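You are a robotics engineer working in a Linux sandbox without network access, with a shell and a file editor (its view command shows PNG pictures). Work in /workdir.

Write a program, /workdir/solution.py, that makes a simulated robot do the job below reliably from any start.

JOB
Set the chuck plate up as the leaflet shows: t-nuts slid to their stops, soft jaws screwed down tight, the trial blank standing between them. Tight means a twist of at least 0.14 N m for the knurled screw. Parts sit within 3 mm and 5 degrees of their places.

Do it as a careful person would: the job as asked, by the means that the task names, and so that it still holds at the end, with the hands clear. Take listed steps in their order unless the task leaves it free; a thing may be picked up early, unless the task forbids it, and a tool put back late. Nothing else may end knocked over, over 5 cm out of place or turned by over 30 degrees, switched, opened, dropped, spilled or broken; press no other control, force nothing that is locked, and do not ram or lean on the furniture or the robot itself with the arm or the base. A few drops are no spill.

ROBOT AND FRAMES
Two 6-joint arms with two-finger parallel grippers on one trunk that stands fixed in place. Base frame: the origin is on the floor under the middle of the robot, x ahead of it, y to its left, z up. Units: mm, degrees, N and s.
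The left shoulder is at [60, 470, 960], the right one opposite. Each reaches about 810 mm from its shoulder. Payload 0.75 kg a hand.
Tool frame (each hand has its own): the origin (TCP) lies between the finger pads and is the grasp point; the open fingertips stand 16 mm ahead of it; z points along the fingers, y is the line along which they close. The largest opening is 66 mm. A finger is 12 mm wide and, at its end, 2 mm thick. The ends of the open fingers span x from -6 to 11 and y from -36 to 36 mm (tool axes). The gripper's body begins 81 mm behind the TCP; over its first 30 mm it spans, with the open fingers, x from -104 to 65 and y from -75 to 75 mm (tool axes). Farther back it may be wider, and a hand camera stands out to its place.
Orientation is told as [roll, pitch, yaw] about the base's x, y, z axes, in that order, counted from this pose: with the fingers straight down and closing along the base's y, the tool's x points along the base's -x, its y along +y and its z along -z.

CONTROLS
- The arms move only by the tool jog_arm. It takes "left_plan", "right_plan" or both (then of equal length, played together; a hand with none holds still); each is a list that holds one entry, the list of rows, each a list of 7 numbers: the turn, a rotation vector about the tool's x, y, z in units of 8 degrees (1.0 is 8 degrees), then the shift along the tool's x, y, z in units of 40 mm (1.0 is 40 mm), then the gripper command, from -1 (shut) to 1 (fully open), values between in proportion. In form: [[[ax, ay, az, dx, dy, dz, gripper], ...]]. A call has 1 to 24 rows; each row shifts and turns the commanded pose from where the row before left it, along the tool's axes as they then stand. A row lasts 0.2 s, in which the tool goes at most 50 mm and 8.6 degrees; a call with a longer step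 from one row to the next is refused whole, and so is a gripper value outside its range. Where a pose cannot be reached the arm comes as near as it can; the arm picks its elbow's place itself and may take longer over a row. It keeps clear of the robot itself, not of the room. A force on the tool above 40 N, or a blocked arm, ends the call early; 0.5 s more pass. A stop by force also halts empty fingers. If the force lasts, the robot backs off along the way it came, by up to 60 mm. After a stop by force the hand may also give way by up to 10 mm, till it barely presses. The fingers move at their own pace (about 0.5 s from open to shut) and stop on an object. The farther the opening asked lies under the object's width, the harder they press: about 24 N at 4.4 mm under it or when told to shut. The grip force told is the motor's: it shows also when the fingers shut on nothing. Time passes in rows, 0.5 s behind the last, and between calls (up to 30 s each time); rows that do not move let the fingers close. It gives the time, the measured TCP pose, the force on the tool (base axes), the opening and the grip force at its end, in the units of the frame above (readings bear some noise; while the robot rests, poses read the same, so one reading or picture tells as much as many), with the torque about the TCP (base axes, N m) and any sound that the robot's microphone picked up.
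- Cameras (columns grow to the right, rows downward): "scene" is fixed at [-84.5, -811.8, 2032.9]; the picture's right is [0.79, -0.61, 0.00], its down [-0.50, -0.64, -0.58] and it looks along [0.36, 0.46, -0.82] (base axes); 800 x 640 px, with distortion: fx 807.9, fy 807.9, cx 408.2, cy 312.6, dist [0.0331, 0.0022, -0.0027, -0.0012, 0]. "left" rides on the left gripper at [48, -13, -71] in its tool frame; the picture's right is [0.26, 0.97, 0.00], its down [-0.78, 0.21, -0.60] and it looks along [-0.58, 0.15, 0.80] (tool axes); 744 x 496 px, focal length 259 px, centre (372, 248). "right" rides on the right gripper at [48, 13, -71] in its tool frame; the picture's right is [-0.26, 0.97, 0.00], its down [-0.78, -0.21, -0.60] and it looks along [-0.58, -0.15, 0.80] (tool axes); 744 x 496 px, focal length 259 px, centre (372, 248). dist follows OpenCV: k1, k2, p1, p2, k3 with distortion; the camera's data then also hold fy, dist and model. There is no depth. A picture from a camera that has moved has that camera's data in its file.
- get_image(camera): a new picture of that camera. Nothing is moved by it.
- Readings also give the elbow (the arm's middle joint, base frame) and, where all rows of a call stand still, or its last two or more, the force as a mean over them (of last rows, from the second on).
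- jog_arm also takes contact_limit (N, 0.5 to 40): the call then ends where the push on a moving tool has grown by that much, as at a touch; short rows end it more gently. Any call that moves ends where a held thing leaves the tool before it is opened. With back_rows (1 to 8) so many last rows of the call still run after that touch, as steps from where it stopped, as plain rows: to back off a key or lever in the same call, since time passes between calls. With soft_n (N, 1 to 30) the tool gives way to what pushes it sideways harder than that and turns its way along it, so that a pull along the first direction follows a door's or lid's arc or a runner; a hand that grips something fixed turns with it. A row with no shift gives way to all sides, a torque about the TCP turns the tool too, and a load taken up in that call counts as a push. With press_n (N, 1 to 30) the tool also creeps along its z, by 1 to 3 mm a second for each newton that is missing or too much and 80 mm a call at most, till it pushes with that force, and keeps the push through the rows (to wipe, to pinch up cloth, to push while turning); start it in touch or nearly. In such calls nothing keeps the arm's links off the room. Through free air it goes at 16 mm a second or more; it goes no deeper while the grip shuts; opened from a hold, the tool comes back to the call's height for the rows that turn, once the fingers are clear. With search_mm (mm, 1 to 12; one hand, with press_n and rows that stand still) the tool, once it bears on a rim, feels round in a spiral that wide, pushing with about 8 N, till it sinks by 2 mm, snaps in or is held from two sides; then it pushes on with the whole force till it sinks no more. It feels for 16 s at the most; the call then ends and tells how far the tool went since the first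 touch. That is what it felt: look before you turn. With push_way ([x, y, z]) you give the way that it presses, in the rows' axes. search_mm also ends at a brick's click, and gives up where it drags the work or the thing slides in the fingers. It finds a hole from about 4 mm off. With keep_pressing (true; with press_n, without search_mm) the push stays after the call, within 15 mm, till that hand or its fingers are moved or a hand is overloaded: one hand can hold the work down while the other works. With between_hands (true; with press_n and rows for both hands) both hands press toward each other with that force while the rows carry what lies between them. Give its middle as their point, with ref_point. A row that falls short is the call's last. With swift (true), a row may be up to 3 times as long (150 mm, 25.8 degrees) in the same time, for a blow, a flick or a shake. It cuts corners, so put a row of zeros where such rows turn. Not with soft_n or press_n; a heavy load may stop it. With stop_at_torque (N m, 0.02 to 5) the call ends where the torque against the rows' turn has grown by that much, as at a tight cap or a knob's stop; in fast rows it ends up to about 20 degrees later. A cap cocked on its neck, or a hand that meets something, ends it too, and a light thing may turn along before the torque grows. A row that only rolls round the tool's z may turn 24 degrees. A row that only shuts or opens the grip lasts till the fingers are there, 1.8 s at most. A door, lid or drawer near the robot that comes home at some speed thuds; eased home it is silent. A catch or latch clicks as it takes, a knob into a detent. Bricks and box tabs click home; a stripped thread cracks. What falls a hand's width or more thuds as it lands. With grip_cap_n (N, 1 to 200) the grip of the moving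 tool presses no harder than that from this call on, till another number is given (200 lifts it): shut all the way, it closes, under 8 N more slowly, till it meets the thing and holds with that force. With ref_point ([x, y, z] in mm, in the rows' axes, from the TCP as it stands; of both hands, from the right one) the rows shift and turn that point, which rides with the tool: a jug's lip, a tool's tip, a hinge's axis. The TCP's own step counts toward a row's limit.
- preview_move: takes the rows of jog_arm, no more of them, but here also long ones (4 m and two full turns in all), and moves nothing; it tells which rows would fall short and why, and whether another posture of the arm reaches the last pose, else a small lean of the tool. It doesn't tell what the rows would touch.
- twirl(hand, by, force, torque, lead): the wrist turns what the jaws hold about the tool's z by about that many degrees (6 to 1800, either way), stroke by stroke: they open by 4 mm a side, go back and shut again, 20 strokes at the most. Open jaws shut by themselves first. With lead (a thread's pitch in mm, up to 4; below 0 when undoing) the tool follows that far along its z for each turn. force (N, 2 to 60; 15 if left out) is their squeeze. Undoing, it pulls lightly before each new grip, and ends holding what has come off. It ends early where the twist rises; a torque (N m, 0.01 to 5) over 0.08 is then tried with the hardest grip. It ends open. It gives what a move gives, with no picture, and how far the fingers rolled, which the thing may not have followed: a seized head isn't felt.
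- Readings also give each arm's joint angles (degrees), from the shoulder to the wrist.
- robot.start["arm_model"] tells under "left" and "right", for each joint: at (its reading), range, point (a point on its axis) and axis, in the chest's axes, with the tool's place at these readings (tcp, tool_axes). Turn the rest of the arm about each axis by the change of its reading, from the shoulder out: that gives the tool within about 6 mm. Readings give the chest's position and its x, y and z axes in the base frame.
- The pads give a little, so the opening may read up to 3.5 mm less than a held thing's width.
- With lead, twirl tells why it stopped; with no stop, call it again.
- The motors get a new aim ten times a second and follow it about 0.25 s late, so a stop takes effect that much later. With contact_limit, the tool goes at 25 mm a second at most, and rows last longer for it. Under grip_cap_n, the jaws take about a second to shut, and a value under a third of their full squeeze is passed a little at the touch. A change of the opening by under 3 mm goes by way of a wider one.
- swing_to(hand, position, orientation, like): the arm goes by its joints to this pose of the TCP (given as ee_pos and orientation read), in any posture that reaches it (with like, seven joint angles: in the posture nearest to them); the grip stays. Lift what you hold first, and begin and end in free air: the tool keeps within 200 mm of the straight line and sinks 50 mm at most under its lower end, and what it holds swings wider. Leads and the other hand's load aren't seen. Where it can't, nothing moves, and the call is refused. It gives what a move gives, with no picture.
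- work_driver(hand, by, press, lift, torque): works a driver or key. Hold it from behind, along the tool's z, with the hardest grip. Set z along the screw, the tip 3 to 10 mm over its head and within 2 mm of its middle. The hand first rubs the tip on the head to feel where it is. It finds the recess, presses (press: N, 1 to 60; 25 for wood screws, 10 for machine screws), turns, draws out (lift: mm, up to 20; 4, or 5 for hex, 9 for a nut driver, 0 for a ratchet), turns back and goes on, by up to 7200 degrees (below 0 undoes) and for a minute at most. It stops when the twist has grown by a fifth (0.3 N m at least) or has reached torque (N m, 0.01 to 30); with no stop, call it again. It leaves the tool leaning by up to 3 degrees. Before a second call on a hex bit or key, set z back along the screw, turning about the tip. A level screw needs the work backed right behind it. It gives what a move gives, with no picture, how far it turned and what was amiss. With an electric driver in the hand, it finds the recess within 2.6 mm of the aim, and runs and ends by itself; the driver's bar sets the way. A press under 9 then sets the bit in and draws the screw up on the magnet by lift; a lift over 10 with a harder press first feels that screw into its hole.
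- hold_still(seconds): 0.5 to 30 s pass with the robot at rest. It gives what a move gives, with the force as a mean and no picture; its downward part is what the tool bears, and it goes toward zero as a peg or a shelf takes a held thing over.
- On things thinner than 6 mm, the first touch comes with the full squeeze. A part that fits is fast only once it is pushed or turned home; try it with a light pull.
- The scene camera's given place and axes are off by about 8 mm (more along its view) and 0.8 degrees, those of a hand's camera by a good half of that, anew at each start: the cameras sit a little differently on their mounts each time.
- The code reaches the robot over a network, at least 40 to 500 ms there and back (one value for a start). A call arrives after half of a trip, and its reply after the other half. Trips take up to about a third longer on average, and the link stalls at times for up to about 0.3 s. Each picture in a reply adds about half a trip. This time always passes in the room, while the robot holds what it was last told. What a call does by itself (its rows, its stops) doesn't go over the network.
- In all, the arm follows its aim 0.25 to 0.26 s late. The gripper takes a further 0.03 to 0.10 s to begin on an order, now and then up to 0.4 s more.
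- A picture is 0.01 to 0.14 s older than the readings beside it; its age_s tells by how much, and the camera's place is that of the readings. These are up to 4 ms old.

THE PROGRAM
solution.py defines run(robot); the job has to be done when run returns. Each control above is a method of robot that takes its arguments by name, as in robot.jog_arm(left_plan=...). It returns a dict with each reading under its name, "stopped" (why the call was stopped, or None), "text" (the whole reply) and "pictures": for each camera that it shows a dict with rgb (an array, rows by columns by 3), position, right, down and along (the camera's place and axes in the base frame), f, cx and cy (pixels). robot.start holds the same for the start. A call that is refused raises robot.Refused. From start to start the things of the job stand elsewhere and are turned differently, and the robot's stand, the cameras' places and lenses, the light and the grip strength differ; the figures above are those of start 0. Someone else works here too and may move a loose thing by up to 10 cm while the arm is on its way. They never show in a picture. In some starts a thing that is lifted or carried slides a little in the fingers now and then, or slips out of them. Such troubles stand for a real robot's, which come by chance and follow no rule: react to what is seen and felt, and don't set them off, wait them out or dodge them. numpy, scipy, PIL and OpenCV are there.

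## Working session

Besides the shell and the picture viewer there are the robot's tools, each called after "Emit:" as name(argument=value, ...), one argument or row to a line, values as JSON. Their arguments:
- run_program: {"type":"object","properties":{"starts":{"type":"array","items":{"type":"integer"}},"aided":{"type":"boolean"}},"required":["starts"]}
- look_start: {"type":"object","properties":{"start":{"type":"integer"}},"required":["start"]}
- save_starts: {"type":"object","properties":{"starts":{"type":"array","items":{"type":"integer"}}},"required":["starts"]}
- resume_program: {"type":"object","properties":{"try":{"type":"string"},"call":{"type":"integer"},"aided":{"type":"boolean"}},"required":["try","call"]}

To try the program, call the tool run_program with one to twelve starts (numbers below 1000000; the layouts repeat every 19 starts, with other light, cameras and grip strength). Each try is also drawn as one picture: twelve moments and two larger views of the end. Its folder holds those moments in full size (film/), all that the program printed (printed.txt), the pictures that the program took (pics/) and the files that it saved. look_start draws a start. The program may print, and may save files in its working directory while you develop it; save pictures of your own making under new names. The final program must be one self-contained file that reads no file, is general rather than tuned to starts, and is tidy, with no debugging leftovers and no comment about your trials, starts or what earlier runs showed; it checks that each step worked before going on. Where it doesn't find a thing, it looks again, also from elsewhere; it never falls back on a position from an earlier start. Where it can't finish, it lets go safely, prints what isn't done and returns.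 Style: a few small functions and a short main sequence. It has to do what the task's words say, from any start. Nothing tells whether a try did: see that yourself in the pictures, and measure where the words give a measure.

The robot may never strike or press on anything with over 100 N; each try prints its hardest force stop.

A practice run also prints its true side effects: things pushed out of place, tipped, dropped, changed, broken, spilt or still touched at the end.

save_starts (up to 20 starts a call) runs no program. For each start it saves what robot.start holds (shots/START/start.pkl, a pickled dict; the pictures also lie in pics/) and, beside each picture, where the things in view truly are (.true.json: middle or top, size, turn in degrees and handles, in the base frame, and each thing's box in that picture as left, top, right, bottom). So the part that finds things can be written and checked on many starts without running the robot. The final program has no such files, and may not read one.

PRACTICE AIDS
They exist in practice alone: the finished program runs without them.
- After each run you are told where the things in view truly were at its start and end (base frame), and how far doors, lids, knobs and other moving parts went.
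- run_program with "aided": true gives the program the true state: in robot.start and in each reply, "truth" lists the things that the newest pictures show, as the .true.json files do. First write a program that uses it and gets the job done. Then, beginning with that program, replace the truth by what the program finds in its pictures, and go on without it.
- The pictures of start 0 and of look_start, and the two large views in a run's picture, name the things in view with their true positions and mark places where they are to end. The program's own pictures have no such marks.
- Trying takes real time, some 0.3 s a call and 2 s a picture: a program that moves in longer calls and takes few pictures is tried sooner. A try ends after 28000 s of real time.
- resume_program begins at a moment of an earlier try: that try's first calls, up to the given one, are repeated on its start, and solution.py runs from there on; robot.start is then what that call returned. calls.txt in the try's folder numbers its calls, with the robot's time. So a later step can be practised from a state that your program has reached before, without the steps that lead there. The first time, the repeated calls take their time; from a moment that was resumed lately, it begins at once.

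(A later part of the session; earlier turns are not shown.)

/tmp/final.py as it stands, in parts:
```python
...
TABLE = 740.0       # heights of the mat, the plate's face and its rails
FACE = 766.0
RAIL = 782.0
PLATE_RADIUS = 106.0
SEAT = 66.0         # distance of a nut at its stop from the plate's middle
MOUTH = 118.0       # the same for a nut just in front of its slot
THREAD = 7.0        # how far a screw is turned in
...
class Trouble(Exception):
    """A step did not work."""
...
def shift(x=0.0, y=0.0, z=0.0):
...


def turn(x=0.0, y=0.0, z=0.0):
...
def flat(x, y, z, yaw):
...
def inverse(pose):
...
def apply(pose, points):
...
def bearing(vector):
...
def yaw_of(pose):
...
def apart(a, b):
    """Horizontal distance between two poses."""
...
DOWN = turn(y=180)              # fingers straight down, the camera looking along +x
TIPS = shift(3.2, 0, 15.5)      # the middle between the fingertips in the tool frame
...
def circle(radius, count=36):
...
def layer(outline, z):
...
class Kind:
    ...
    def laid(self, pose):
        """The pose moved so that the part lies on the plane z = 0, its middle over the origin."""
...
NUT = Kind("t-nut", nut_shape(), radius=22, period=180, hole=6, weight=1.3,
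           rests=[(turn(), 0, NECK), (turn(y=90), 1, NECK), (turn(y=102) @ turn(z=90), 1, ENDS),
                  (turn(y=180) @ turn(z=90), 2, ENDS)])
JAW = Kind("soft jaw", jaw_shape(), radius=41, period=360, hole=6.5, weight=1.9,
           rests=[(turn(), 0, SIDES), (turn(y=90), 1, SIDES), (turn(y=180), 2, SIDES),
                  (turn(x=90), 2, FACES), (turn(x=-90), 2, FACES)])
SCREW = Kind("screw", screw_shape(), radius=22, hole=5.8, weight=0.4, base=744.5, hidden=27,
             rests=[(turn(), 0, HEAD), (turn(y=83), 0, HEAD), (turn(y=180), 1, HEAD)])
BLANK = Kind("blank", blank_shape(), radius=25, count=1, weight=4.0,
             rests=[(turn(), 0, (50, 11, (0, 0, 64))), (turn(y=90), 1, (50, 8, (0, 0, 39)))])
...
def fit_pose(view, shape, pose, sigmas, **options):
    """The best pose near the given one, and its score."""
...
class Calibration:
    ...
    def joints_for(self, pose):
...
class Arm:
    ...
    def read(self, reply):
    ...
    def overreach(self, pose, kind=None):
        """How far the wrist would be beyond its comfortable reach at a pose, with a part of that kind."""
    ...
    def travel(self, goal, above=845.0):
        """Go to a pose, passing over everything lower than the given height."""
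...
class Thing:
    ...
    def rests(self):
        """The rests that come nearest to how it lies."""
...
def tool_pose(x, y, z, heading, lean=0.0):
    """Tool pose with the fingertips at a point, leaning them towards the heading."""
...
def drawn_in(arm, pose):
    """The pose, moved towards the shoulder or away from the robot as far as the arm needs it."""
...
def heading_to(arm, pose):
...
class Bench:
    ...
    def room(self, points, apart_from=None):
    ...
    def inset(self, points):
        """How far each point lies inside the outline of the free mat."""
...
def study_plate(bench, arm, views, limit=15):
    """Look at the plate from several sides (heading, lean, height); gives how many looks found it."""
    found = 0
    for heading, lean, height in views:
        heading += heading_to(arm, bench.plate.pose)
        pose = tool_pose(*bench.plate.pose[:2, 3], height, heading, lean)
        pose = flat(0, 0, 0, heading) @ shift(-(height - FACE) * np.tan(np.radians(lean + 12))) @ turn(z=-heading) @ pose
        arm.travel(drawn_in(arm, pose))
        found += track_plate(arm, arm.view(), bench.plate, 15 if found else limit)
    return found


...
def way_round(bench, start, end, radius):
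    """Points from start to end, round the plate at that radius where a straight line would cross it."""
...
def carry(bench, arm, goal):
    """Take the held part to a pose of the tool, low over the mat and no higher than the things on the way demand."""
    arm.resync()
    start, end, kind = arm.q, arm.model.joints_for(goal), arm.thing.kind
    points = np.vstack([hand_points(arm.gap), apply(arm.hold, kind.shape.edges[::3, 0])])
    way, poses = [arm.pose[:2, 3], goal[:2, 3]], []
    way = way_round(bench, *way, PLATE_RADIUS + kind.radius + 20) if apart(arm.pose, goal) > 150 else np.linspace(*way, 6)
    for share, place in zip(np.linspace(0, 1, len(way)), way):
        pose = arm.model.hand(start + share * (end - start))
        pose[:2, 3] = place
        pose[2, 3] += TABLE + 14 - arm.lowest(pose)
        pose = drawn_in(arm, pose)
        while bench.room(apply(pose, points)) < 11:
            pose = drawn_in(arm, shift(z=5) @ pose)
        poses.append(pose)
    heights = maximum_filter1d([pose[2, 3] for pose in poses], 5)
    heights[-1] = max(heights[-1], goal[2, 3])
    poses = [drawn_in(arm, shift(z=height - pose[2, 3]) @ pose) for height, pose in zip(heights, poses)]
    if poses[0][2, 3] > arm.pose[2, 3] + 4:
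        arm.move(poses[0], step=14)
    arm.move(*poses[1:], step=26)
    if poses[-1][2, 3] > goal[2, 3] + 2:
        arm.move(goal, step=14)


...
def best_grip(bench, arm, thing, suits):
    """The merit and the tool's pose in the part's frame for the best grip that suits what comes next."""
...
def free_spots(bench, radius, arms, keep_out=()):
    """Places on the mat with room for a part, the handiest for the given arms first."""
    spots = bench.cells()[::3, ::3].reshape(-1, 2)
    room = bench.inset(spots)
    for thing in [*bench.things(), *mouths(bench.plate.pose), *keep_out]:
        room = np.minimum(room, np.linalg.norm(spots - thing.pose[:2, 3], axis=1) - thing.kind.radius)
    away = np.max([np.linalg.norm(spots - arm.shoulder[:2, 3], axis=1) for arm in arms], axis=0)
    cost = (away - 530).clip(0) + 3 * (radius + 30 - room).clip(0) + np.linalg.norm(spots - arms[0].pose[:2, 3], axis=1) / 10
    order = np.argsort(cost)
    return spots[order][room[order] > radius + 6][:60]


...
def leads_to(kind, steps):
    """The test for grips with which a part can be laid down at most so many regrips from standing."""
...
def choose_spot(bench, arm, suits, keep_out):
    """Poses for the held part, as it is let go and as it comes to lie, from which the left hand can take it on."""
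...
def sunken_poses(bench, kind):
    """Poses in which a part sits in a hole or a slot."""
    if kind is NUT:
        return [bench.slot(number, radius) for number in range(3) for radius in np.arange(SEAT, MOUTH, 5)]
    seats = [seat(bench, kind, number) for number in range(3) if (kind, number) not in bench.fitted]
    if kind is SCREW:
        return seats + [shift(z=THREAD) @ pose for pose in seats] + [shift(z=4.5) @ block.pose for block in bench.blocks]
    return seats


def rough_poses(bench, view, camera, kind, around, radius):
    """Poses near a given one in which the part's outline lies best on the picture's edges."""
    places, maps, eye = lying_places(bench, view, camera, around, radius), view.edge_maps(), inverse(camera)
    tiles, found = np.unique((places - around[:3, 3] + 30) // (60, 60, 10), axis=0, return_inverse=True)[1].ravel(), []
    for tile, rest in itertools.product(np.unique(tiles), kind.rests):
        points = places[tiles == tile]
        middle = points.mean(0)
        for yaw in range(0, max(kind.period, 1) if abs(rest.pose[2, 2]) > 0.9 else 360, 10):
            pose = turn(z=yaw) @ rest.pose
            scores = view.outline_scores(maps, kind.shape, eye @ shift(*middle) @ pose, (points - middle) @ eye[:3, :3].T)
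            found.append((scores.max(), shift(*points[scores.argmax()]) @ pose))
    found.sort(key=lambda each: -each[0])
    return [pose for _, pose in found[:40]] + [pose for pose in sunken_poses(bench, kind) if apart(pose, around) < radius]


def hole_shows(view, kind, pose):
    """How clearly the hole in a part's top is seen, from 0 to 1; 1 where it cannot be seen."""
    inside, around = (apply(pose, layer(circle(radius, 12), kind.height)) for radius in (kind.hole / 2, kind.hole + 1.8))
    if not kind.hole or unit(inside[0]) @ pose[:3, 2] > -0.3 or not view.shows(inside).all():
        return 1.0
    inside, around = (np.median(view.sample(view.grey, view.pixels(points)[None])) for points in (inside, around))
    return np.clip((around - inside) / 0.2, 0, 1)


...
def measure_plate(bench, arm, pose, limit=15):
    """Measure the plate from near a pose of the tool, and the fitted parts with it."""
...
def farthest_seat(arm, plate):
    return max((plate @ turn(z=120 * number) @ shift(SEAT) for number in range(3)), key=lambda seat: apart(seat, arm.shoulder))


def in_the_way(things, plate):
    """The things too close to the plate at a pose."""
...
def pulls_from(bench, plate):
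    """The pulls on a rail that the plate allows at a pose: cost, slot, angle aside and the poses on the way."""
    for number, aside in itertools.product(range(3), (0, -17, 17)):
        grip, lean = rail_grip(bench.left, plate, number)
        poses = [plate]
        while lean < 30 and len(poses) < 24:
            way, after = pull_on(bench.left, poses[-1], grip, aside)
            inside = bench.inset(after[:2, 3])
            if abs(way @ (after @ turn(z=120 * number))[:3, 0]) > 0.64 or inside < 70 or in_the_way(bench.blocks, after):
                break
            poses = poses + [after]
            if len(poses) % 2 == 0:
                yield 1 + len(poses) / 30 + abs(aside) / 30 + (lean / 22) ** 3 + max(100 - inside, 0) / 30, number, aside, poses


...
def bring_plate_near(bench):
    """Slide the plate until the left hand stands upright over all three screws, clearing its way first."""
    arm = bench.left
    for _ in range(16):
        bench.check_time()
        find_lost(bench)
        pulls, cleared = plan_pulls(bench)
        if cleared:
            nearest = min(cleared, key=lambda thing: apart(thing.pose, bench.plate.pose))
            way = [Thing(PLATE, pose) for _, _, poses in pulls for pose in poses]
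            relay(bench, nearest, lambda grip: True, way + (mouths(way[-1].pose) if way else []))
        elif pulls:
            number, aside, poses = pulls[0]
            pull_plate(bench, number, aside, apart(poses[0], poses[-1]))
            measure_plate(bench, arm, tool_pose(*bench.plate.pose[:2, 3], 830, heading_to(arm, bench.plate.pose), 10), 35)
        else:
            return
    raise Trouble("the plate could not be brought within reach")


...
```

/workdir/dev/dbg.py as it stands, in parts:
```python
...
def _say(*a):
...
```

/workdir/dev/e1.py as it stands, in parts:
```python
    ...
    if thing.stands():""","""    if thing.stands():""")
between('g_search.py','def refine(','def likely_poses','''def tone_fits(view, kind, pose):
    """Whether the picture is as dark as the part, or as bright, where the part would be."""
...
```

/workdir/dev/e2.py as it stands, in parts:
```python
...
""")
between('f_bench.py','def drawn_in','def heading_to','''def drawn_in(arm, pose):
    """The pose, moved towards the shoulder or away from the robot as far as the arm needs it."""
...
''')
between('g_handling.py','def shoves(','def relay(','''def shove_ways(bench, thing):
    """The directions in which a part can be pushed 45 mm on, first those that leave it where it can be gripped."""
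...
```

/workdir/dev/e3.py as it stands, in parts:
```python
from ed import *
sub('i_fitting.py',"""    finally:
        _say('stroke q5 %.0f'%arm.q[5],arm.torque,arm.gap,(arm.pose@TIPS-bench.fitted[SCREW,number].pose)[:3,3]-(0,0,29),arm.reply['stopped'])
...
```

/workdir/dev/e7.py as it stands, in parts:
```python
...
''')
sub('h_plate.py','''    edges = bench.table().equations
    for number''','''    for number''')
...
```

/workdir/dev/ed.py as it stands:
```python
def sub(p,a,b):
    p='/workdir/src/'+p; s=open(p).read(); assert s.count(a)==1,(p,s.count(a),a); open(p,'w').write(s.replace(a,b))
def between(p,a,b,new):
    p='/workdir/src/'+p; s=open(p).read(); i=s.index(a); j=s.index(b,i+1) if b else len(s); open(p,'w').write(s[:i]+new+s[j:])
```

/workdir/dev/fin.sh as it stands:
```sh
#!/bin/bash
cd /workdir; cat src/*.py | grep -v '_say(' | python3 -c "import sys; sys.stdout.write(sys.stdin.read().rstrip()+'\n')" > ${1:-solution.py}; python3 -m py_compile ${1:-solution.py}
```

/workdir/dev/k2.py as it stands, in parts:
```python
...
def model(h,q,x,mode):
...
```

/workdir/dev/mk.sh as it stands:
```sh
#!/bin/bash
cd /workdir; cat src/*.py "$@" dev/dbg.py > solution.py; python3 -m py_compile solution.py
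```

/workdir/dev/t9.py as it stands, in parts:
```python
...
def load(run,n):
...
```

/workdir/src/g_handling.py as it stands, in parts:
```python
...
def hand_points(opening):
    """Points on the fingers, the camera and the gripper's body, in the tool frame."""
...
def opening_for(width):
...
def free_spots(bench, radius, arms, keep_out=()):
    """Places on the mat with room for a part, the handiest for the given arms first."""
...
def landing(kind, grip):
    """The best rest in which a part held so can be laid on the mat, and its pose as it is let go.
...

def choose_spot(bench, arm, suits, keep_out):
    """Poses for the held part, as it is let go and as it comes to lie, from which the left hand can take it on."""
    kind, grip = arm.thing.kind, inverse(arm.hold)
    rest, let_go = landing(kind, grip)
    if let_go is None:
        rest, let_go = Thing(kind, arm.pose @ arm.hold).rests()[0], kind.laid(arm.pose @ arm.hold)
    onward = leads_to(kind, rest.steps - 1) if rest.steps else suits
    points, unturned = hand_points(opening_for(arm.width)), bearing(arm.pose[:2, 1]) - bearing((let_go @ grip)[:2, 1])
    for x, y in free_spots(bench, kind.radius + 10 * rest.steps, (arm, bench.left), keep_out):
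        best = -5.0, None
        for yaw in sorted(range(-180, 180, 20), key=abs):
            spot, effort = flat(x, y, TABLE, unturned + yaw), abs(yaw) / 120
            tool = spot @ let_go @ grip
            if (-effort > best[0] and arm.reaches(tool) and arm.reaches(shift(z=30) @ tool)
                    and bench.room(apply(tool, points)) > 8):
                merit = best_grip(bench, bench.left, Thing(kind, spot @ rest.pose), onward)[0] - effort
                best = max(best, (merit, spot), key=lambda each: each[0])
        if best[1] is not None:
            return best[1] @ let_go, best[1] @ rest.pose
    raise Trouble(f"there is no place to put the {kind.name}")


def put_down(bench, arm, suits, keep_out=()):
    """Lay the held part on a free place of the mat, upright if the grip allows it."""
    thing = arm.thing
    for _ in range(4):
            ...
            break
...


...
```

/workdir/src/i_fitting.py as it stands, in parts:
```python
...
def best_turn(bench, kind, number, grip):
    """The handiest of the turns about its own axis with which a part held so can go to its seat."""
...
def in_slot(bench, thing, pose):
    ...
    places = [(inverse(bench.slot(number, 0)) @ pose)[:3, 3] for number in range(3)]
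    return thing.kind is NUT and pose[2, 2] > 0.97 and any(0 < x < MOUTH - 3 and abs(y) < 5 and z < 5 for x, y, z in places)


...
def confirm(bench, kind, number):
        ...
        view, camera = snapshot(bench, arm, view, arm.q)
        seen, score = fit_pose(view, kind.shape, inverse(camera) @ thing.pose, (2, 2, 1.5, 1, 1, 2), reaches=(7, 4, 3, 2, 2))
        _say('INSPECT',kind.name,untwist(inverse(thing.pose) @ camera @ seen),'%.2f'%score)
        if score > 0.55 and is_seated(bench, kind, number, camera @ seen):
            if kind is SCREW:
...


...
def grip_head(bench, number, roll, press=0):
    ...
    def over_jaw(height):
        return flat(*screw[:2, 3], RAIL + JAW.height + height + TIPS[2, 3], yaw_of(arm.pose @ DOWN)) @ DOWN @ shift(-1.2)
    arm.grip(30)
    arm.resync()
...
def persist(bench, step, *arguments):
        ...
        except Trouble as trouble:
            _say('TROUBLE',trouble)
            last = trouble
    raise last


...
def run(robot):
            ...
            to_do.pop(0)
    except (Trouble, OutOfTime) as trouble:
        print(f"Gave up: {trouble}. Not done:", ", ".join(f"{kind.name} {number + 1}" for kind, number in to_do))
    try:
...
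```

```bash
cd /workdir/dev; cat > e4.py <<'E'
from ed import *
sub('f_bench.py',"""        pose = tool_pose(*bench.plate.pose[:2, 3], height, heading, lean)
        pose = flat(0, 0, 0, heading) @ shift(-(height - FACE) * np.tan(np.radians(lean + 12))) @ turn(z=-heading) @ pose
        arm.travel(drawn_in(arm, pose))
""","""        back = (height - FACE) * np.tan(np.radians(lean + 12))
        arm.travel(drawn_in(arm, flat(*bench.plate.pose[:2, 3], 0, heading) @ tool_pose(-back, 0, height, 0, lean)))
""")
sub('g_handling.py',"""    way, poses = [arm.pose[:2, 3], goal[:2, 3]], []
    way = way_round(bench, *way, PLATE_RADIUS + kind.radius + 20) if apart(arm.pose, goal) > 150 else np.linspace(*way, 6)
""","""    ends, radius, poses = (arm.pose[:2, 3], goal[:2, 3]), PLATE_RADIUS + kind.radius + 20, []
    way = way_round(bench, *ends, radius) if apart(arm.pose, goal) > 150 else np.linspace(*ends, 6)
""")
sub('g_handling.py',"""    cost = (away - 530).clip(0) + 3 * (radius + 30 - room).clip(0) + np.linalg.norm(spots - arms[0].pose[:2, 3], axis=1) / 10
    order = np.argsort(cost)
""","""    way = np.linalg.norm(spots - arms[0].pose[:2, 3], axis=1)
    order = np.argsort((away - 530).clip(0) + 3 * (radius + 30 - room).clip(0) + way / 10)
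""")
sub('g_search.py',"""        return seats + [shift(z=THREAD) @ pose for pose in seats] + [shift(z=4.5) @ block.pose for block in bench.blocks]
""","""        seats += [shift(z=THREAD) @ pose for pose in seats]
        seats += [shift(z=SCREW.base - TABLE) @ block.pose for block in bench.blocks]
""")
sub('g_search.py',"""        middle = points.mean(0)
""","""        middle = points.mean(0)
        offsets = (points - middle) @ eye[:3, :3].T
""")
sub('g_search.py',"@ pose, (points - middle) @ eye[:3, :3].T)","@ pose, offsets)")
sub('g_search.py',"""    return [pose for _, pose in found[:40]] + [pose for pose in sunken_poses(bench, kind) if apart(pose, around) < radius]
""","""    sunken = [pose for pose in sunken_poses(bench, kind) if apart(pose, around) < radius]
    return [pose for _, pose in found[:40]] + sunken
""")
sub('g_search.py',"""(apply(pose, layer(circle(radius, 12), kind.height)) for radius in (kind.hole / 2, kind.hole + 1.8))""","""(apply(pose, layer(circle(r, 12), kind.height)) for r in (kind.hole / 2, kind.hole + 1.8))""")
sub('h_plate.py',"""    return max((plate @ turn(z=120 * number) @ shift(SEAT) for number in range(3)), key=lambda seat: apart(seat, arm.shoulder))
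""","""    seats = [plate @ turn(z=120 * number) @ shift(SEAT) for number in range(3)]
    return max(seats, key=lambda pose: apart(pose, arm.shoulder))
""")
sub('h_plate.py',"""            inside = bench.inset(after[:2, 3])
            if abs(way @ (after @ turn(z=120 * number))[:3, 0]) > 0.64 or inside < 70 or in_the_way(bench.blocks, after):
""","""            inside, along_rail = bench.inset(after[:2, 3]), way @ (after @ turn(z=120 * number))[:3, 0]
            if abs(along_rail) > 0.64 or inside < 70 or in_the_way(bench.blocks, after):
""")
sub('h_plate.py',"""                yield 1 + len(poses) / 30 + abs(aside) / 30 + (lean / 22) ** 3 + max(100 - inside, 0) / 30, number, aside, poses
""","""                cost = 1 + (len(poses) + abs(aside) + max(100 - inside, 0)) / 30 + (lean / 22) ** 3
                yield cost, number, aside, poses
""")
sub('h_plate.py',"""            measure_plate(bench, arm, tool_pose(*bench.plate.pose[:2, 3], 830, heading_to(arm, bench.plate.pose), 10), 35)
""","""            over_plate = tool_pose(*bench.plate.pose[:2, 3], 830, heading_to(arm, bench.plate.pose), 10)
            measure_plate(bench, arm, over_plate, 35)
""")
sub('i_fitting.py',"""    return thing.kind is NUT and pose[2, 2] > 0.97 and any(0 < x < MOUTH - 3 and abs(y) < 5 and z < 5 for x, y, z in places)
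""","""    under_rails = any(0 < x < MOUTH - 3 and abs(y) < 5 and z < 5 for x, y, z in places)
    return thing.kind is NUT and pose[2, 2] > 0.97 and under_rails
""")
sub('i_fitting.py',"""        seen, score = fit_pose(view, kind.shape, inverse(camera) @ thing.pose, (2, 2, 1.5, 1, 1, 2), reaches=(7, 4, 3, 2, 2))
""","""        seen, score = fit_pose(view, kind.shape, inverse(camera) @ thing.pose, (2, 2, 1.5, 1, 1, 2),
                               reaches=(7, 4, 3, 2, 2))
""")
sub('i_fitting.py',"""        return flat(*screw[:2, 3], RAIL + JAW.height + height + TIPS[2, 3], yaw_of(arm.pose @ DOWN)) @ DOWN @ shift(-1.2)
""","""        z = RAIL + JAW.height + height + TIPS[2, 3]
        return flat(*screw[:2, 3], z, yaw_of(arm.pose @ DOWN)) @ DOWN @ shift(-1.2)
""")
sub('i_fitting.py',"""            _say('TROUBLE',trouble)
""","""            _say('TROUBLE',trouble)
            print(f"Mishap: {trouble}.")
""")
sub('i_fitting.py',"""    except (Trouble, OutOfTime) as trouble:
""","""    except Exception as trouble:
        _say(_tb.format_exc())
""")
E
python3 e4.py; ./fin.sh /tmp/final.py;  awk 'length>120 {print FILENAME":"FNR": "length": "$0}' /tmp/final.py; cat > t15.py <<'E'
from t9 import *
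b,view=load('025_start12',109)
b.loose=[t for t in b.loose if t.kind is not NUT]
for kind in (SCREW,JAW,NUT,BLANK):
  def suits(g): return best_turn(b,kind,0,g) is not None
  for ri,rest in enumerate(kind.rests):
    out=[]; t=time.time()
    for yaw in range(0,360,45):
        th=Thing(kind,flat(350,330,TABLE,yaw)@rest.pose); b.loose.append(th)
        out.append(round(best_grip(b,b.left,th,suits if not rest.steps else leads_to(kind,rest.steps-1))[0],1)); b.loose.remove(th)
    print(kind.name,ri,rest.steps,np.array(out),'%.1fs'%(time.time()-t))
# hand-over
for yaw in (0,40,80,120):
  for kind in JAW,BLANK:
    def suits(g): return best_turn(b,kind,1,g) is not None
    th=Thing(kind,flat(450,-200,TABLE,yaw)); a=b.right; g=best_grip(b,a,th,leads_to(kind,0))[1]
    a.q=a.model.joints_for(th.pose@g); a.thing,a.hold,a.width=th,inverse(g),35; t=time.time()
    p,_=choose_spot(b,a,suits,()); m,g2=best_grip(b,b.left,Thing(kind,p),suits); a.thing=None
    print(kind.name,yaw,p[:2,3],'yaw %.0f'%yaw_of(p),'merit %.1f'%m,'reach %.0f'%(b.left.overreach(p@g2)+594),'lean %.0f'%np.degrees(np.arccos(-g2[2,2])),'%.1fs'%(time.time()-t))
E
time python3 t15.py
```

```text
screw 0 0 [-0. -0. -0. -0. -0. -0. -0. -0.] 13.0s
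screw 1 0 [-0.2 -0.6 -0.6 -1.3 -1.3 -0.6 -0.5 -0.2] 1.9s
screw 2 1 [-0.5 -0.5 -0.5 -0.5 -0.5 -0.5 -0.5 -0.5] 25.9s
soft jaw 0 0 [-0.2 -0.6 -0.5 -0.2 -0.2 -0.6 -0.5 -0.2] 0.4s
soft jaw 1 1 [-1.2 -0.9 -0.5 -inf -inf -0.6 -1.  -1.2] 1.1s
soft jaw 2 2 [-1.3 -0.9 -0.5 -inf -inf -0.6 -1.  -inf] 1.1s
soft jaw 3 2 [-inf -0.6 -1.  -inf -1.3 -0.9 -0.5 -inf] 1.1s
soft jaw 4 2 [-inf -0.6 -1.  -inf -1.3 -0.9 -0.5 -inf] 1.1s
t-nut 0 0 [-0.2 -0.6 -0.5 -0.2 -0.2 -0.6 -0.5 -0.2] 0.5s
t-nut 1 1 [-1.2 -0.9 -0.6 -inf -inf -0.6 -1.  -1.2] 1.0s
t-nut 2 1 [-1.3 -0.9 -0.5 -inf -inf -0.6 -1.2 -inf] 1.3s
t-nut 3 2 [-1.2 -0.6 -0.5 -1.2 -1.2 -0.6 -0.5 -1.2] 1.0s
blank 0 0 [-0. -0. -0. -0. -0. -0. -0. -0.] 9.5s
blank 1 1 [-1.3 -0.9 -0.5 -inf -inf -0.6 -1.  -6.9] 1.3sTraceback (most recent call last):
  File "/workdir/dev/t15.py", line 17, in <module>
    a.q=a.model.joints_for(th.pose@g); a.thing,a.hold,a.width=th,inverse(g),35; t=time.time()
                           ~~~~~~~^~
ValueError: matmul: Input operand 1 does not have enough dimensions (has 0, gufunc core with signature (n?,k),(k,m?)->(n?,m?) requires 1)

real	1m2.364s
user	1m2.156s
sys	0m0.194s
```

```bash
cd /workdir/dev; python3 - <<'E'
s=open('t15.py').read(); i=s.index('for kind in (SCREW'); j=s.index('# hand-over')
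open('t15.py','w').write(s[:i]+"b.loose=[t for t in b.loose if t.kind is not JAW]\n"+s[j:])
E
time python3 t15.py
```

```text
soft jaw 0 [320.7 -52. ] yaw 0 merit -1.7 reach 584 lean 0 1.3s
blank 0 [292. -28.] yaw 0 merit -1.7 reach 555 lean 0 28.3s
soft jaw 40 [319.6  -48.98] yaw 40 merit -1.6 reach 582 lean 0 1.5s
blank 40 [292. -28.] yaw 40 merit -1.6 reach 555 lean 0 33.5s
soft jaw 80 [316.82 -47.37] yaw 80 merit -1.4 reach 583 lean 0 1.1s
blank 80 [292. -28.] yaw 80 merit -1.7 reach 555 lean 0 31.4s
soft jaw 120 [313.65 -47.93] yaw 120 merit -1.1 reach 583 lean 0 1.1s
blank 120 [292. -28.] yaw 120 merit -1.7 reach 555 lean 0 28.8s
real	2m9.235s
user	2m8.504s
sys	0m0.241s
```

```bash
cd /workdir/dev; cat > e5.py <<'E'
from ed import *
between('g_handling.py','def choose_spot(','def put_down(','''def choose_spot(bench, arm, suits, keep_out):
    """Poses for the held part, as it is let go and as it comes to lie, from which the left hand can take it on."""
    kind, grip = arm.thing.kind, inverse(arm.hold)
    rest, let_go = landing(kind, grip)
    if let_go is None:
        rest, let_go = Thing(kind, arm.pose @ arm.hold).rests()[0], kind.laid(arm.pose @ arm.hold)
    onward = leads_to(kind, rest.steps - 1) if rest.steps else suits
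    points, unturned = hand_points(opening_for(arm.width)), bearing(arm.pose[:2, 1]) - bearing((let_go @ grip)[:2, 1])
    for x, y in free_spots(bench, kind.radius + 10 * rest.steps, (arm, bench.left), keep_out):
        best = -4.5, None
        for yaw in sorted(range(-180, 180, 20), key=abs):
            spot = flat(x, y, TABLE, unturned + yaw)
            tool = spot @ let_go @ grip
            if (best[0] < -2.2 and arm.reaches(tool) and arm.reaches(shift(z=30) @ tool)
                    and bench.room(apply(tool, points)) > 8):
                merit = best_grip(bench, bench.left, Thing(kind, spot @ rest.pose), onward)[0]
                best = (merit, spot) if merit > best[0] + 0.2 else best
        if best[1] is not None:
            return best[1] @ let_go, best[1] @ rest.pose
    raise Trouble(f"there is no place to put the {kind.name}")


''')
E
python3 e5.py; time python3 t15.py; ./mk.sh; cp -r ../src ../src_v26
```

```text
soft jaw 0 [320.7 -52. ] yaw 0 merit -1.7 reach 584 lean 0 0.2s
blank 0 [292. -28.] yaw 0 merit -1.7 reach 555 lean 0 4.1s
soft jaw 40 [319.6  -48.98] yaw 40 merit -1.6 reach 582 lean 0 0.2s
blank 40 [292. -28.] yaw 40 merit -1.6 reach 555 lean 0 4.3s
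soft jaw 80 [316.82 -47.37] yaw 80 merit -1.4 reach 583 lean 0 0.2s
blank 80 [292. -28.] yaw 80 merit -1.7 reach 555 lean 0 3.3s
soft jaw 120 [313.65 -47.93] yaw 120 merit -1.1 reach 583 lean 0 0.1s
blank 120 [292. -28.] yaw 120 merit -1.7 reach 555 lean 0 1.4s
real	0m16.357s
user	0m15.862s
sys	0m0.263s
```

Emit:
run_program(
  starts=[129,132,116,119,121,123],
)

```text
start 129: the program ran to its end; ended at 1451 s after 831 calls; force stops 0; side effects: none; picture: runs/026_start129/film.png
truly, at the start (base frame, mm): bare chuck plate middle [505.0, 70.0, 761.0], turned 180.0 degrees; t-nut middle [368.0, 433.0, 754.0], turned -33.0 degrees; soft jaw middle [353.0, -51.0, 757.0], turned 94.0 degrees; t-nut middle [343.0, 354.0, 754.0], turned 13.0 degrees; soft jaw middle [458.0, -213.0, 757.0], turned 13.0 degrees; t-nut middle [343.0, 175.0, 754.0], turned 177.0 degrees; soft jaw middle [509.0, -277.0, 757.0], turned 177.0 degrees; trial blank middle [530.0, -138.0, 777.0], turned 83.0 degrees; knurled screw middle [511.0, 441.0, 765.0], turned -112.0 degrees; knurled screw middle [492.0, 394.0, 765.0], turned -112.0 degrees; knurled screw middle [473.0, 348.0, 765.0], turned -112.0 degrees; screw holder middle [492.0, 394.0, 751.0], turned -112.0 degrees
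truly, at the end (base frame, mm): bare chuck plate middle [434.0, 133.0, 761.0], turned -165.0 degrees; soft jaw middle [477.0, 90.0, 799.0], turned -46.0 degrees; soft jaw middle [450.0, 191.0, 799.0], turned 74.0 degrees; soft jaw middle [376.0, 117.0, 799.0], turned -166.0 degrees; trial blank middle [434.0, 133.0, 819.0], turned 106.0 degrees; knurled screw middle [452.0, 196.0, 807.0], turned 179.0 degrees; knurled screw middle [371.0, 116.0, 807.0], turned -179.0 degrees; knurled screw middle [481.0, 86.0, 807.0], turned -179.0 degrees; screw holder middle [492.0, 394.0, 751.0], turned -112.0 degrees; green sensor lead middle [433.0, 705.0, 743.0]; green plug middle [571.0, 681.0, 746.0], turned -90.0 degrees

start 132: the program ran to its end; ended at 1887 s after 1030 calls; force stops 0; side effects: none; picture: runs/026_start132/film.png
truly, at the start (base frame, mm): bare chuck plate middle [555.0, 120.0, 761.0], turned 180.0 degrees; t-nut middle [475.0, 468.0, 754.0], turned -15.0 degrees; soft jaw middle [402.0, -41.0, 757.0], turned 37.0 degrees; t-nut middle [478.0, 298.0, 754.0], turned -106.0 degrees; soft jaw middle [478.0, -176.0, 757.0], turned 176.0 degrees; t-nut middle [395.0, 208.0, 754.0], turned 30.0 degrees; soft jaw middle [550.0, -254.0, 757.0], turned -159.0 degrees; trial blank middle [571.0, -51.0, 777.0], turned 59.0 degrees; knurled screw middle [546.0, 493.0, 765.0], turned -86.0 degrees; knurled screw middle [550.0, 443.0, 765.0], turned -86.0 degrees; knurled screw middle [554.0, 393.0, 765.0], turned -86.0 degrees; screw holder middle [550.0, 443.0, 751.0], turned -86.0 degrees
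truly, at the end (base frame, mm): bare chuck plate middle [467.0, 154.0, 761.0], turned -131.0 degrees; soft jaw middle [527.0, 142.0, 799.0], turned -12.0 degrees; soft jaw middle [448.0, 212.0, 799.0], turned 108.0 degrees; soft jaw middle [427.0, 109.0, 799.0], turned -132.0 degrees; trial blank middle [468.0, 154.0, 819.0], turned 65.0 degrees; knurled screw middle [532.0, 141.0, 807.0], turned -167.0 degrees; knurled screw middle [446.0, 217.0, 807.0], turned -159.0 degrees; knurled screw middle [423.0, 105.0, 807.0], turned -161.0 degrees; screw holder middle [550.0, 443.0, 751.0], turned -86.0 degrees
Mishap: the left arm: stopped in row 10 (left hand): the held thing left the tool; the commanded pose is now the measured one.
Mishap: the left arm: stopped in row 9 (left hand): the held thing left the tool; the commanded pose is now the measured one.
Mishap: the t-nut does not go in.

start 116: the program ran to its end; ended at 1185 s after 795 calls; force stops 0; side effects: none; picture: runs/026_start116/film.png
truly, at the start (base frame, mm): bare chuck plate middle [458.0, 85.0, 761.0], turned 180.0 degrees; t-nut middle [405.0, 462.0, 754.0], turned -32.0 degrees; soft jaw middle [297.0, -22.0, 757.0], turned -170.0 degrees; t-nut middle [279.0, 383.0, 754.0], turned 157.0 degrees; soft jaw middle [311.0, -187.0, 757.0], turned -179.0 degrees; t-nut middle [351.0, 287.0, 754.0], turned 0.0 degrees; soft jaw middle [438.0, -292.0, 757.0], turned -149.0 degrees; trial blank middle [553.0, -153.0, 777.0], turned -156.0 degrees; knurled screw middle [564.0, 345.0, 765.0], turned -98.0 degrees; knurled screw middle [557.0, 296.0, 765.0], turned -98.0 degrees; knurled screw middle [550.0, 246.0, 765.0], turned -98.0 degrees; screw holder middle [557.0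, 296.0, 751.0], turned -98.0 degrees
truly, at the end (base frame, mm): bare chuck plate middle [417.0, 120.0, 761.0], turned -154.0 degrees; soft jaw middle [467.0, 86.0, 799.0], turned -34.0 degrees; t-nut middle [357.0, 90.0, 781.0], turned -154.0 degrees; soft jaw middle [420.0, 180.0, 799.0], turned 86.0 degrees; soft jaw middle [361.0, 92.0, 799.0], turned -154.0 degrees; trial blank middle [417.0, 118.0, 819.0], turned -138.0 degrees; knurled screw middle [471.0, 83.0, 807.0], turned -160.0 degrees; knurled screw middle [421.0, 185.0, 807.0], turned -148.0 degrees; knurled screw middle [357.0, 90.0, 807.0], turned -146.0 degrees; screw holder middle [557.0, 296.0, 751.0], turned -98.0 degrees; green sensor lead middle [383.0, 755.0, 743.0]; green plug middle [521.0, 731.0, 746.0], turned -90.0 degrees

start 119: the program ran to its end; ended at 1086 s after 768 calls; force stops 0; side effects: none; picture: runs/026_start119/film.png
truly, at the start (base frame, mm): bare chuck plate middle [453.0, 91.0, 761.0], turned -59.0 degrees; t-nut middle [407.0, 292.0, 754.0], turned 31.0 degrees; soft jaw middle [344.0, -128.0, 757.0], turned 143.0 degrees; t-nut middle [293.0, 377.0, 754.0], turned 65.0 degrees; soft jaw middle [448.0, -191.0, 757.0], turned 121.0 degrees; t-nut middle [332.0, 282.0, 754.0], turned -10.0 degrees; soft jaw middle [345.0, -292.0, 757.0], turned -173.0 degrees; trial blank middle [554.0, -128.0, 777.0], turned -97.0 degrees; knurled screw middle [469.0, 401.0, 765.0], turned -92.0 degrees; knurled screw middle [468.0, 352.0, 765.0], turned -92.0 degrees; knurled screw middle [466.0, 302.0, 765.0], turned -92.0 degrees; screw holder middle [468.0, 352.0, 751.0], turned -92.0 degrees
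truly, at the end (base frame, mm): bare chuck plate middle [411.0, 127.0, 761.0], turned -33.0 degrees; soft jaw middle [462.0, 93.0, 799.0], turned -34.0 degrees; soft jaw middle [414.0, 188.0, 799.0], turned 86.0 degrees; soft jaw middle [357.0, 100.0, 799.0], turned -154.0 degrees; trial blank middle [411.0, 126.0, 819.0], turned -96.0 degrees; knurled screw middle [415.0, 192.0, 807.0], turned -157.0 degrees; knurled screw middle [466.0, 91.0, 807.0], turned -163.0 degrees; knurled screw middle [353.0, 97.0, 807.0], turned -160.0 degrees; screw holder middle [468.0, 351.0, 751.0], turned -92.0 degrees; green sensor lead middle [383.0, 705.0, 743.0]; green plug middle [521.0, 681.0, 746.0], turned -90.0 degrees; green plug middle [521.0, 729.0, 746.0], turned -90.0 degrees

start 121: the program ran to its end; ended at 1441 s after 795 calls; force stops 0; side effects: none; picture: runs/026_start121/film.png
truly, at the start (base frame, mm): bare chuck plate middle [455.0, 70.0, 761.0], turned 180.0 degrees; t-nut middle [394.0, 337.0, 754.0], turned -23.0 degrees; soft jaw middle [314.0, -79.0, 757.0], turned -162.0 degrees; t-nut middle [430.0, 426.0, 754.0], turned 141.0 degrees; soft jaw middle [452.0, -85.0, 757.0], turned 156.0 degrees; t-nut middle [306.0, 221.0, 754.0], turned 27.0 degrees; soft jaw middle [457.0, -172.0, 757.0], turned 165.0 degrees; trial blank middle [586.0, -102.0, 777.0], turned 118.0 degrees; knurled screw middle [523.0, 353.0, 765.0], turned -105.0 degrees; knurled screw middle [510.0, 305.0, 765.0], turned -105.0 degrees; knurled screw middle [496.0, 256.0, 765.0], turned -105.0 degrees; screw holder middle [510.0, 305.0, 751.0], turned -105.0 degrees
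truly, at the end (base frame, mm): bare chuck plate middle [414.0, 105.0, 761.0], turned -154.0 degrees; soft jaw middle [360.0, 78.0, 799.0], turned -154.0 degrees; soft jaw middle [418.0, 166.0, 799.0], turned 86.0 degrees; soft jaw middle [465.0, 71.0, 799.0], turned -34.0 degrees; trial blank middle [414.0, 105.0, 819.0], turned 155.0 degrees; knurled screw middle [419.0, 171.0, 807.0], turned -153.0 degrees; knurled screw middle [469.0, 69.0, 807.0], turned -169.0 degrees; knurled screw middle [356.0, 76.0, 807.0], turned -154.0 degrees; screw holder middle [509.0, 305.0, 751.0], turned -105.0 degrees

start 123: the program ran to its end; ended at 1444 s after 902 calls; force stops 1, the hardest at 40 N; side effects: none; picture: runs/026_start123/film.png
truly, at the start (base frame, mm): bare chuck plate middle [555.0, 170.0, 761.0], turned 180.0 degrees; t-nut middle [508.0, 525.0, 754.0], turned -36.0 degrees; soft jaw middle [395.0, 37.0, 757.0], turned 167.0 degrees; t-nut middle [408.0, 313.0, 754.0], turned -17.0 degrees; soft jaw middle [551.0, -94.0, 757.0], turned 176.0 degrees; t-nut middle [497.0, 414.0, 754.0], turned -124.0 degrees; soft jaw middle [511.0, -203.0, 757.0], turned 22.0 degrees; trial blank middle [542.0, -9.0, 777.0], turned 117.0 degrees; knurled screw middle [601.0, 471.0, 765.0], turned -74.0 degrees; knurled screw middle [615.0, 423.0, 765.0], turned -74.0 degrees; knurled screw middle [629.0, 375.0, 765.0], turned -74.0 degrees; screw holder middle [615.0, 423.0, 751.0], turned -74.0 degrees
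truly, at the end (base frame, mm): bare chuck plate middle [491.0, 203.0, 761.0], turned -143.0 degrees; soft jaw middle [483.0, 263.0, 799.0], turned 96.0 degrees; soft jaw middle [443.0, 166.0, 799.0], turned -143.0 degrees; soft jaw middle [547.0, 180.0, 799.0], turned -23.0 degrees; trial blank middle [492.0, 203.0, 819.0], turned 111.0 degrees; knurled screw middle [483.0, 268.0, 807.0], turned -136.0 degrees; knurled screw middle [439.0, 163.0, 807.0], turned -145.0 degrees; knurled screw middle [552.0, 177.0, 807.0], turned -127.0 degrees; screw holder middle [615.0, 423.0, 751.0], turned -74.0 degrees
Mishap: the left arm: stopped in row 5 (left hand): the held thing left the tool; the commanded pose is now the measured one.
Mishap: the left arm: stopped in row 12 (left hand): the held thing left the tool; the commanded pose is now the measured one.
Mishap: the left arm: stopped in row 8 (left hand): the held thing left the tool; the commanded pose is now the measured one.
Mishap: the left arm: stopped in row 1 (left hand): the force on the tool passed its limit at 40 N (the readings are from after the stop); the commanded pose is now the measured one.
```

```bash
cd /workdir/dev; for s in 129 132 116 119 121 123; do echo == $s; grep -h "wring\|TROUBLE\|INSPECT blank\|NOT IN\|Trace" ../runs/026_start$s/notes.txt | sed 's/  */ /g' | cut -c1-220; done
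```

```text
== 129
[503 867s] wring [0.02, 0.03, 0.01, 0.01, 0.05, 0.05, 0.06, 0.04, 0.07, 0.06, 0.07, 0.13, 0.21, 0.15] [-1.8 -1.3 -0.09] 4.9 [ 1.5 -2.9 0.5] []
[517 888s] wring [0.24, 0.26, 0.16, 0.32, 0.31, 0.41, 0.27] [-1.61 -0.2 -0.01] -0.8 [-2.7 1.6 15.9] []
[531 908s] wring [0.2, 0.34, 0.21, 0.23, 0.16, 0.28, 0.31] [-0.9 0.1 -0.3] -1.0 [-3.9 3.4 12.2] []
[624 1083s] wring [0.08, 0.04, 0.05, 0.03, 0.06, 0.01, 0.05, 0.05, 0.09, 0.11, 0.15, 0.18] [ 0.09 -1.5 -0.1 ] 3.1 [-2.7 1.6 -1.3] []
[637 1102s] wring [0.26, 0.27, 0.24, 0.38, 0.23, 0.15, 0.21] [-0.7 -0.1 0.1] -0.6 [-2.9 1.9 12.4] []
[649 1120s] wring [0.23, 0.21, 0.24, 0.3, 0.29, 0.26] [-3.3 0.21 0.08] -0.6 [-7.8 5.3 19.1] []
[746 1300s] wring [0.03, 0.06, 0.06, 0.06, 0.06, 0.03, 0.04, 0.05, 0.05, 0.13, 0.22, 0.28] [-1.31 -2.2 0.32] 2.9 [-2.7 1. 3.8] []
[759 1319s] wring [0.17, 0.28, 0.29, 0.3, 0.29, 0.23, 0.34] [-2.7 1.21 -0.23] -0.6 [-10.2 8. 18.9] []
[772 1338s] wring [0.26, 0.29, 0.15, 0.2, 0.21, 0.3, 0.18] [ 1.3 -0.9 0. ] -0.6 [-3. 1.2 9.1] []
[830 1447s] INSPECT blank [-0.5 -0.26 -0.2 -0.15 0.13 0.21] 0.70
== 132
[66 134s] TROUBLE the left arm: stopped in row 10 (left hand): the held thing left the tool; the commanded pose is now the measured one
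[148 276s] TROUBLE the left arm: stopped in row 9 (left hand): the held thing left the tool; the commanded pose is now the measured one
[237 433s] NOT IN
[268 490s] NOT IN
[269 491s] TROUBLE the t-nut does not go in
[317 575s] NOT IN
[509 921s] NOT IN
[690 1258s] wring [0.03, 0.03, 0.06, 0.06, 0.08, 0.02, 0.05, 0.04, 0.06, 0.08, 0.12, 0.15, 0.12, 0.13, 0.19] [-1.1 -0.39 1.43] 4.4 [-1.8 -0.3 -8.7] []
[705 1280s] wring [0.18, 0.19, 0.24, 0.27, 0.32, 0.28, 0.2] [-0.79 -1.69 0. ] -0.6 [-4.5 2.7 12.2] []
[718 1300s] wring [0.2, 0.27, 0.28, 0.24, 0.27, 0.27] [-2.6 -1.89 -0.07] -0.6 [-2.4 1.2 13.5] []
[814 1483s] wring [0.02, 0.07, 0.01, 0.01, 0.01, 0.07, -0.02, 0.0, 0.02, 0.11, 0.09, 0.17, 0.15] [-0.69 -3.08 -0.38] 2.6 [-1. -0.1 0.8] []
[830 1507s] wring [0.24, 0.32, 0.35, 0.33, 0.25, 0.27, 0.24] [-2.19 -0.88 0.2 ] -0.2 [-3.9 0.5 15.7] []
[843 1528s] wring [0.28, 0.26, 0.22, 0.28, 0.39, 0.28, 0.21] [-2.62 -0.3 -0.17] -0.3 [-7. 2.8 16.4] []
[936 1708s] wring [0.06, 0.03, 0.04, 0.05, 0.03, 0.11, 0.13, 0.17, 0.27] [-1.3 -1.81 -0.19] 4.4 [-0.4 -1.7 2.2] []
[952 1732s] wring [0.18, 0.13, 0.22, 0.33, 0.37, 0.38, 0.34, 0.27] [ 0.11 -1.11 -0.21] -0.4 [-2.4 1.3 14.8] []
[965 1753s] wring [0.13, 0.23, 0.27, 0.24, 0.25, 0.23, 0.23] [-2.81 -1.11 0.13] -0.1 [-5.3 5. 11.6] []
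[1029 1882s] INSPECT blank [ 0.29 -0.69 0.87 -0.07 -1.11 -0.03] 0.78
== 116
[436 660s] wring [0.03, 0.05, 0.06, 0.05, 0.06, 0.06, 0.07, 0.08, 0.16, 0.27] [-0.1 -0.8 0.67] 4.0 [ 4.3 -4.5 0.2] []
[453 680s] wring [0.2, 0.25, 0.28, 0.17, 0.12, 0.21, 0.22, 0.3] [0.69 0.51 0.09] -0.6 [-4.1 0.5 13.7] []
[469 700s] wring [0.19, 0.16, 0.21, 0.27, 0.19, 0.19, 0.27] [ 1.18 -0. 0.09] -0.7 [ 1.4 -2.5 14.7] []
[555 840s] wring [0.05, 0.03, 0.1, 0.03, 0.05, 0.07, 0.15, 0.18] [ 0.41 -0.59 0.09] 3.4 [-1.6 0. -0.3] []
[570 857s] wring [0.25, 0.13, 0.2, 0.21, 0.26, 0.27, 0.19, 0.12, 0.19] [-2.26 0.43 -0.1 ] -0.8 [-2.8 0.1 14. ] []
[585 876s] wring [0.12, 0.18, 0.22, 0.11, 0.18, 0.19, 0.24, 0.22, 0.17] [ 1.6 -1.11 0.39] -0.5 [-2.9 -0.4 3.8] []
[679 1024s] wring [0.01, 0.05, 0.07, 0.02, 0.01, 0.06, 0.07, 0.05, 0.07] [-1.2 -3.02 -0.42] 4.7 [-3.5 0.6 1.3] []
[705 1056s] wring [0.04, 0.04, 0.05, 0.04, 0.01, 0.08, 0.07, 0.15, 0.19] [-1.1 -1.7 -0.32] 4.4 [-2.6 0.4 0.3] []
[720 1074s] wring [0.25, 0.22, 0.22, 0.1, 0.24, 0.25, 0.29, 0.31] [-2.98 0.42 -0.32] -0.9 [-5. 3.3 17.1] []
[736 1093s] wring [0.17, 0.21, 0.25, 0.21, 0.19, 0.13, 0.26, 0.25] [-1.39 -0.1 -0.21] -0.8 [-2.5 1.1 16.6] []
[794 1182s] INSPECT blank [ 0.6 -0.68 0.62 0.29 -0.67 -0.04] 0.65
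== 119
[460 657s] wring [0.06, 0.07, 0.07, 0.07, 0.11, 0.05, 0.11, 0.15, 0.19] [-1.33 -1.97 0.66] 2.5 [ 3.2 -3.8 -5.5] []
[473 671s] wring [0.17, 0.15, 0.24, 0.26, 0.23, 0.24, 0.22] [-0.39 -0.22 -0.07] -0.3 [-2.9 3. 11.9] []
[486 685s] wring [0.15, 0.28, 0.25, 0.19, 0.16, 0.22, 0.24] [-0.21 -0.31 -0. ] -0.5 [-4.6 2.8 10.2] []
[569 811s] wring [0.03, -0.03, 0.05, 0.07, -0.01, 0.07, 0.07, 0.18, 0.23] [-0.06 -2. -0.1 ] 3.0 [-0.3 0. 1.1] []
[585 828s] wring [0.29, 0.3, 0.26, 0.23, 0.25, 0.33, 0.29] [ 0.66 0.03 -0.15] -0.5 [-1. 0.1 13.5] []
[596 839s] wring [0.12, 0.3, 0.34, 0.18, 0.26] [-3.15 0.75 0.04] -0.3 [-8.4 5.5 18. ] []
[685 971s] wring [0.02, 0.0, 0.01, 0.06, 0.04, 0.02, 0.04, 0.04, 0.13, 0.2, 0.24] [-1.03 -2.23 -0.26] 4.0 [-3. 0.7 1.6] []
[698 986s] wring [0.31, 0.22, 0.27, 0.32, 0.18, 0.19, 0.27] [-0.02 -0.2 -0.01] -0.3 [-2.1 2.6 11.2] []
[712 1000s] wring [0.34, 0.17, 0.2, 0.22, 0.19, 0.18, 0.1, 0.18] [-0.92 0.09 -0.11] -0.5 [-3.1 2.9 10.8] []
[767 1083s] INSPECT blank [-0.05 -0.69 -0.18 -0.24 0.33 0.05] 0.73
== 121
[467 843s] wring [0.06, 0.09, 0.04, 0.06, 0.03, 0.04, 0.02, 0.07, 0.08, 0.07, 0.14, 0.21, 0.2] [-0.2 -1.89 -0.08] 5.3 [-3.7 1.6 0.7] []
[480 862s] wring [0.24, 0.3, 0.32, 0.31, 0.28, 0.33, 0.42] [-3.4 0.72 -0.06] -0.9 [-6.2 2.2 15.3] []
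[492 880s] wring [0.31, 0.28, 0.19, 0.3, 0.4] [-2.99 -1.47 -0.37] -0.8 [-2.3 1.7 15.3] []
[587 1062s] wring [0.05, 0.03, 0.04, 0.04, 0.08, 0.04, 0.05, 0.06, 0.06, 0.11, 0.14, 0.16, 0.24] [ 0.3 -1.01 -0.39] 4.0 [-1.8 0.3 3.2] []
[600 1081s] wring [0.24, 0.26, 0.19, 0.21, 0.3, 0.27] [-3.09 1.02 -0.16] -0.6 [-4.2 3.4 11.4] []
[611 1098s] wring [0.23, 0.27, 0.24, 0.2, 0.28] [-3.29 0.42 -0.27] -0.8 [-4. 2.6 17.5] []
[707 1282s] wring [0.05, 0.06, 0.07, 0.06, 0.06, 0.05, 0.03, 0.04, 0.04, 0.08, 0.17, 0.21] [-0. -1.4 0.29] 3.4 [ 2.6 -2.9 -5.6] []
[721 1303s] wring [0.26, 0.19, 0.2, 0.26, 0.28, 0.34, 0.2] [-3.21 -0.18 -0.25] -1.0 [-7. 4. 13.1] []
[735 1324s] wring [0.15, 0.35, 0.38, 0.29, 0.16] [-3. -0.28 -0.25] -1.0 [-6.3 5.6 10.4] []
[794 1437s] INSPECT blank [-0.1 0.49 -0.55 0.28 0.1 -0.01] 0.65
== 123
[62 115s] TROUBLE the left arm: stopped in row 5 (left hand): the held thing left the tool; the commanded pose is now the measured one
[193 309s] TROUBLE the left arm: stopped in row 12 (left hand): the held thing left the tool; the commanded pose is now the measured one
[304 504s] TROUBLE the left arm: stopped in row 8 (left hand): the held thing left the tool; the commanded pose is now the measured one
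[537 869s] wring [0.02, 0.06, 0.04, 0.01, -0.01, 0.03, 0.05, 0.07, 0.12, 0.17, 0.17] [ 0.9 -1.81 0.01] 2.7 [-1.2 2. 1. ] []
[543 877s] TROUBLE the left arm: stopped in row 1 (left hand): the force on the tool passed its limit at 40 N (the readings are from after the stop); the commanded pose is now the measured one
[578 922s] wring [0.02, 0.04, 0.01, -0.01, 0.02, 0.0, 0.02, 0.02, 0.08, 0.05, 0.13, 0.21, 0.26] [ 0.51 -1.32 -0.39] 3.2 [-2.9 0.5 4.9] []
[593 941s] wring [0.32, 0.31, 0.29, 0.33, 0.33, 0.39, 0.28] [-3.21 -0.99 -0.26] 0.0 [-6.6 2.3 14.2] []
[604 955s] wring [0.24, 0.39, 0.44, 0.28, 0.24] [-2.81 -1.39 -0.27] 0.0 [-6.9 2.1 16.1] []
[697 1111s] wring [0.01, 0.05, 0.05, 0.02, 0.04, 0.06, 0.02, 0.08, 0.09, 0.16, 0.16] [-0.01 -1.01 0.01] 3.2 [-1.9 0.3 -0.4] []
[710 1128s] wring [0.17, 0.19, 0.39, 0.37, 0.42, 0.46, 0.24] [-1.6 -0.09 -0.3 ] -0.2 [-4.4 3.4 13.1] []
[722 1143s] wring [0.32, 0.4, 0.38, 0.31, 0.41] [-3.01 -0.3 -0.16] 0.1 [-9.4 5.2 18.2] []
[820 1303s] wring [0.02, 0.08, 0.08, 0.05, 0.05, 0.06, 0.06, 0.06, 0.11, 0.13, 0.19, 0.14, 0.23] [-1.04 0.11 -0. ] 5.0 [ 1.2 -1.4 -7.2] []
[833 1320s] wring [0.22, 0.31, 0.27, 0.25, 0.22, 0.33, 0.28] [-2.02 -0.9 -0.37] -0.3 [-6.7 3.4 13.4] []
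[849 1340s] wring [0.23, 0.26, 0.24, 0.26, 0.34, 0.17, 0.19] [-1.22 -0.41 0.22] 0.1 [-2.1 0.3 9.9] []
[901 1441s] INSPECT blank [ 0.02 -0.57 0.02 0.22 0.05 -0.05] 0.74
```

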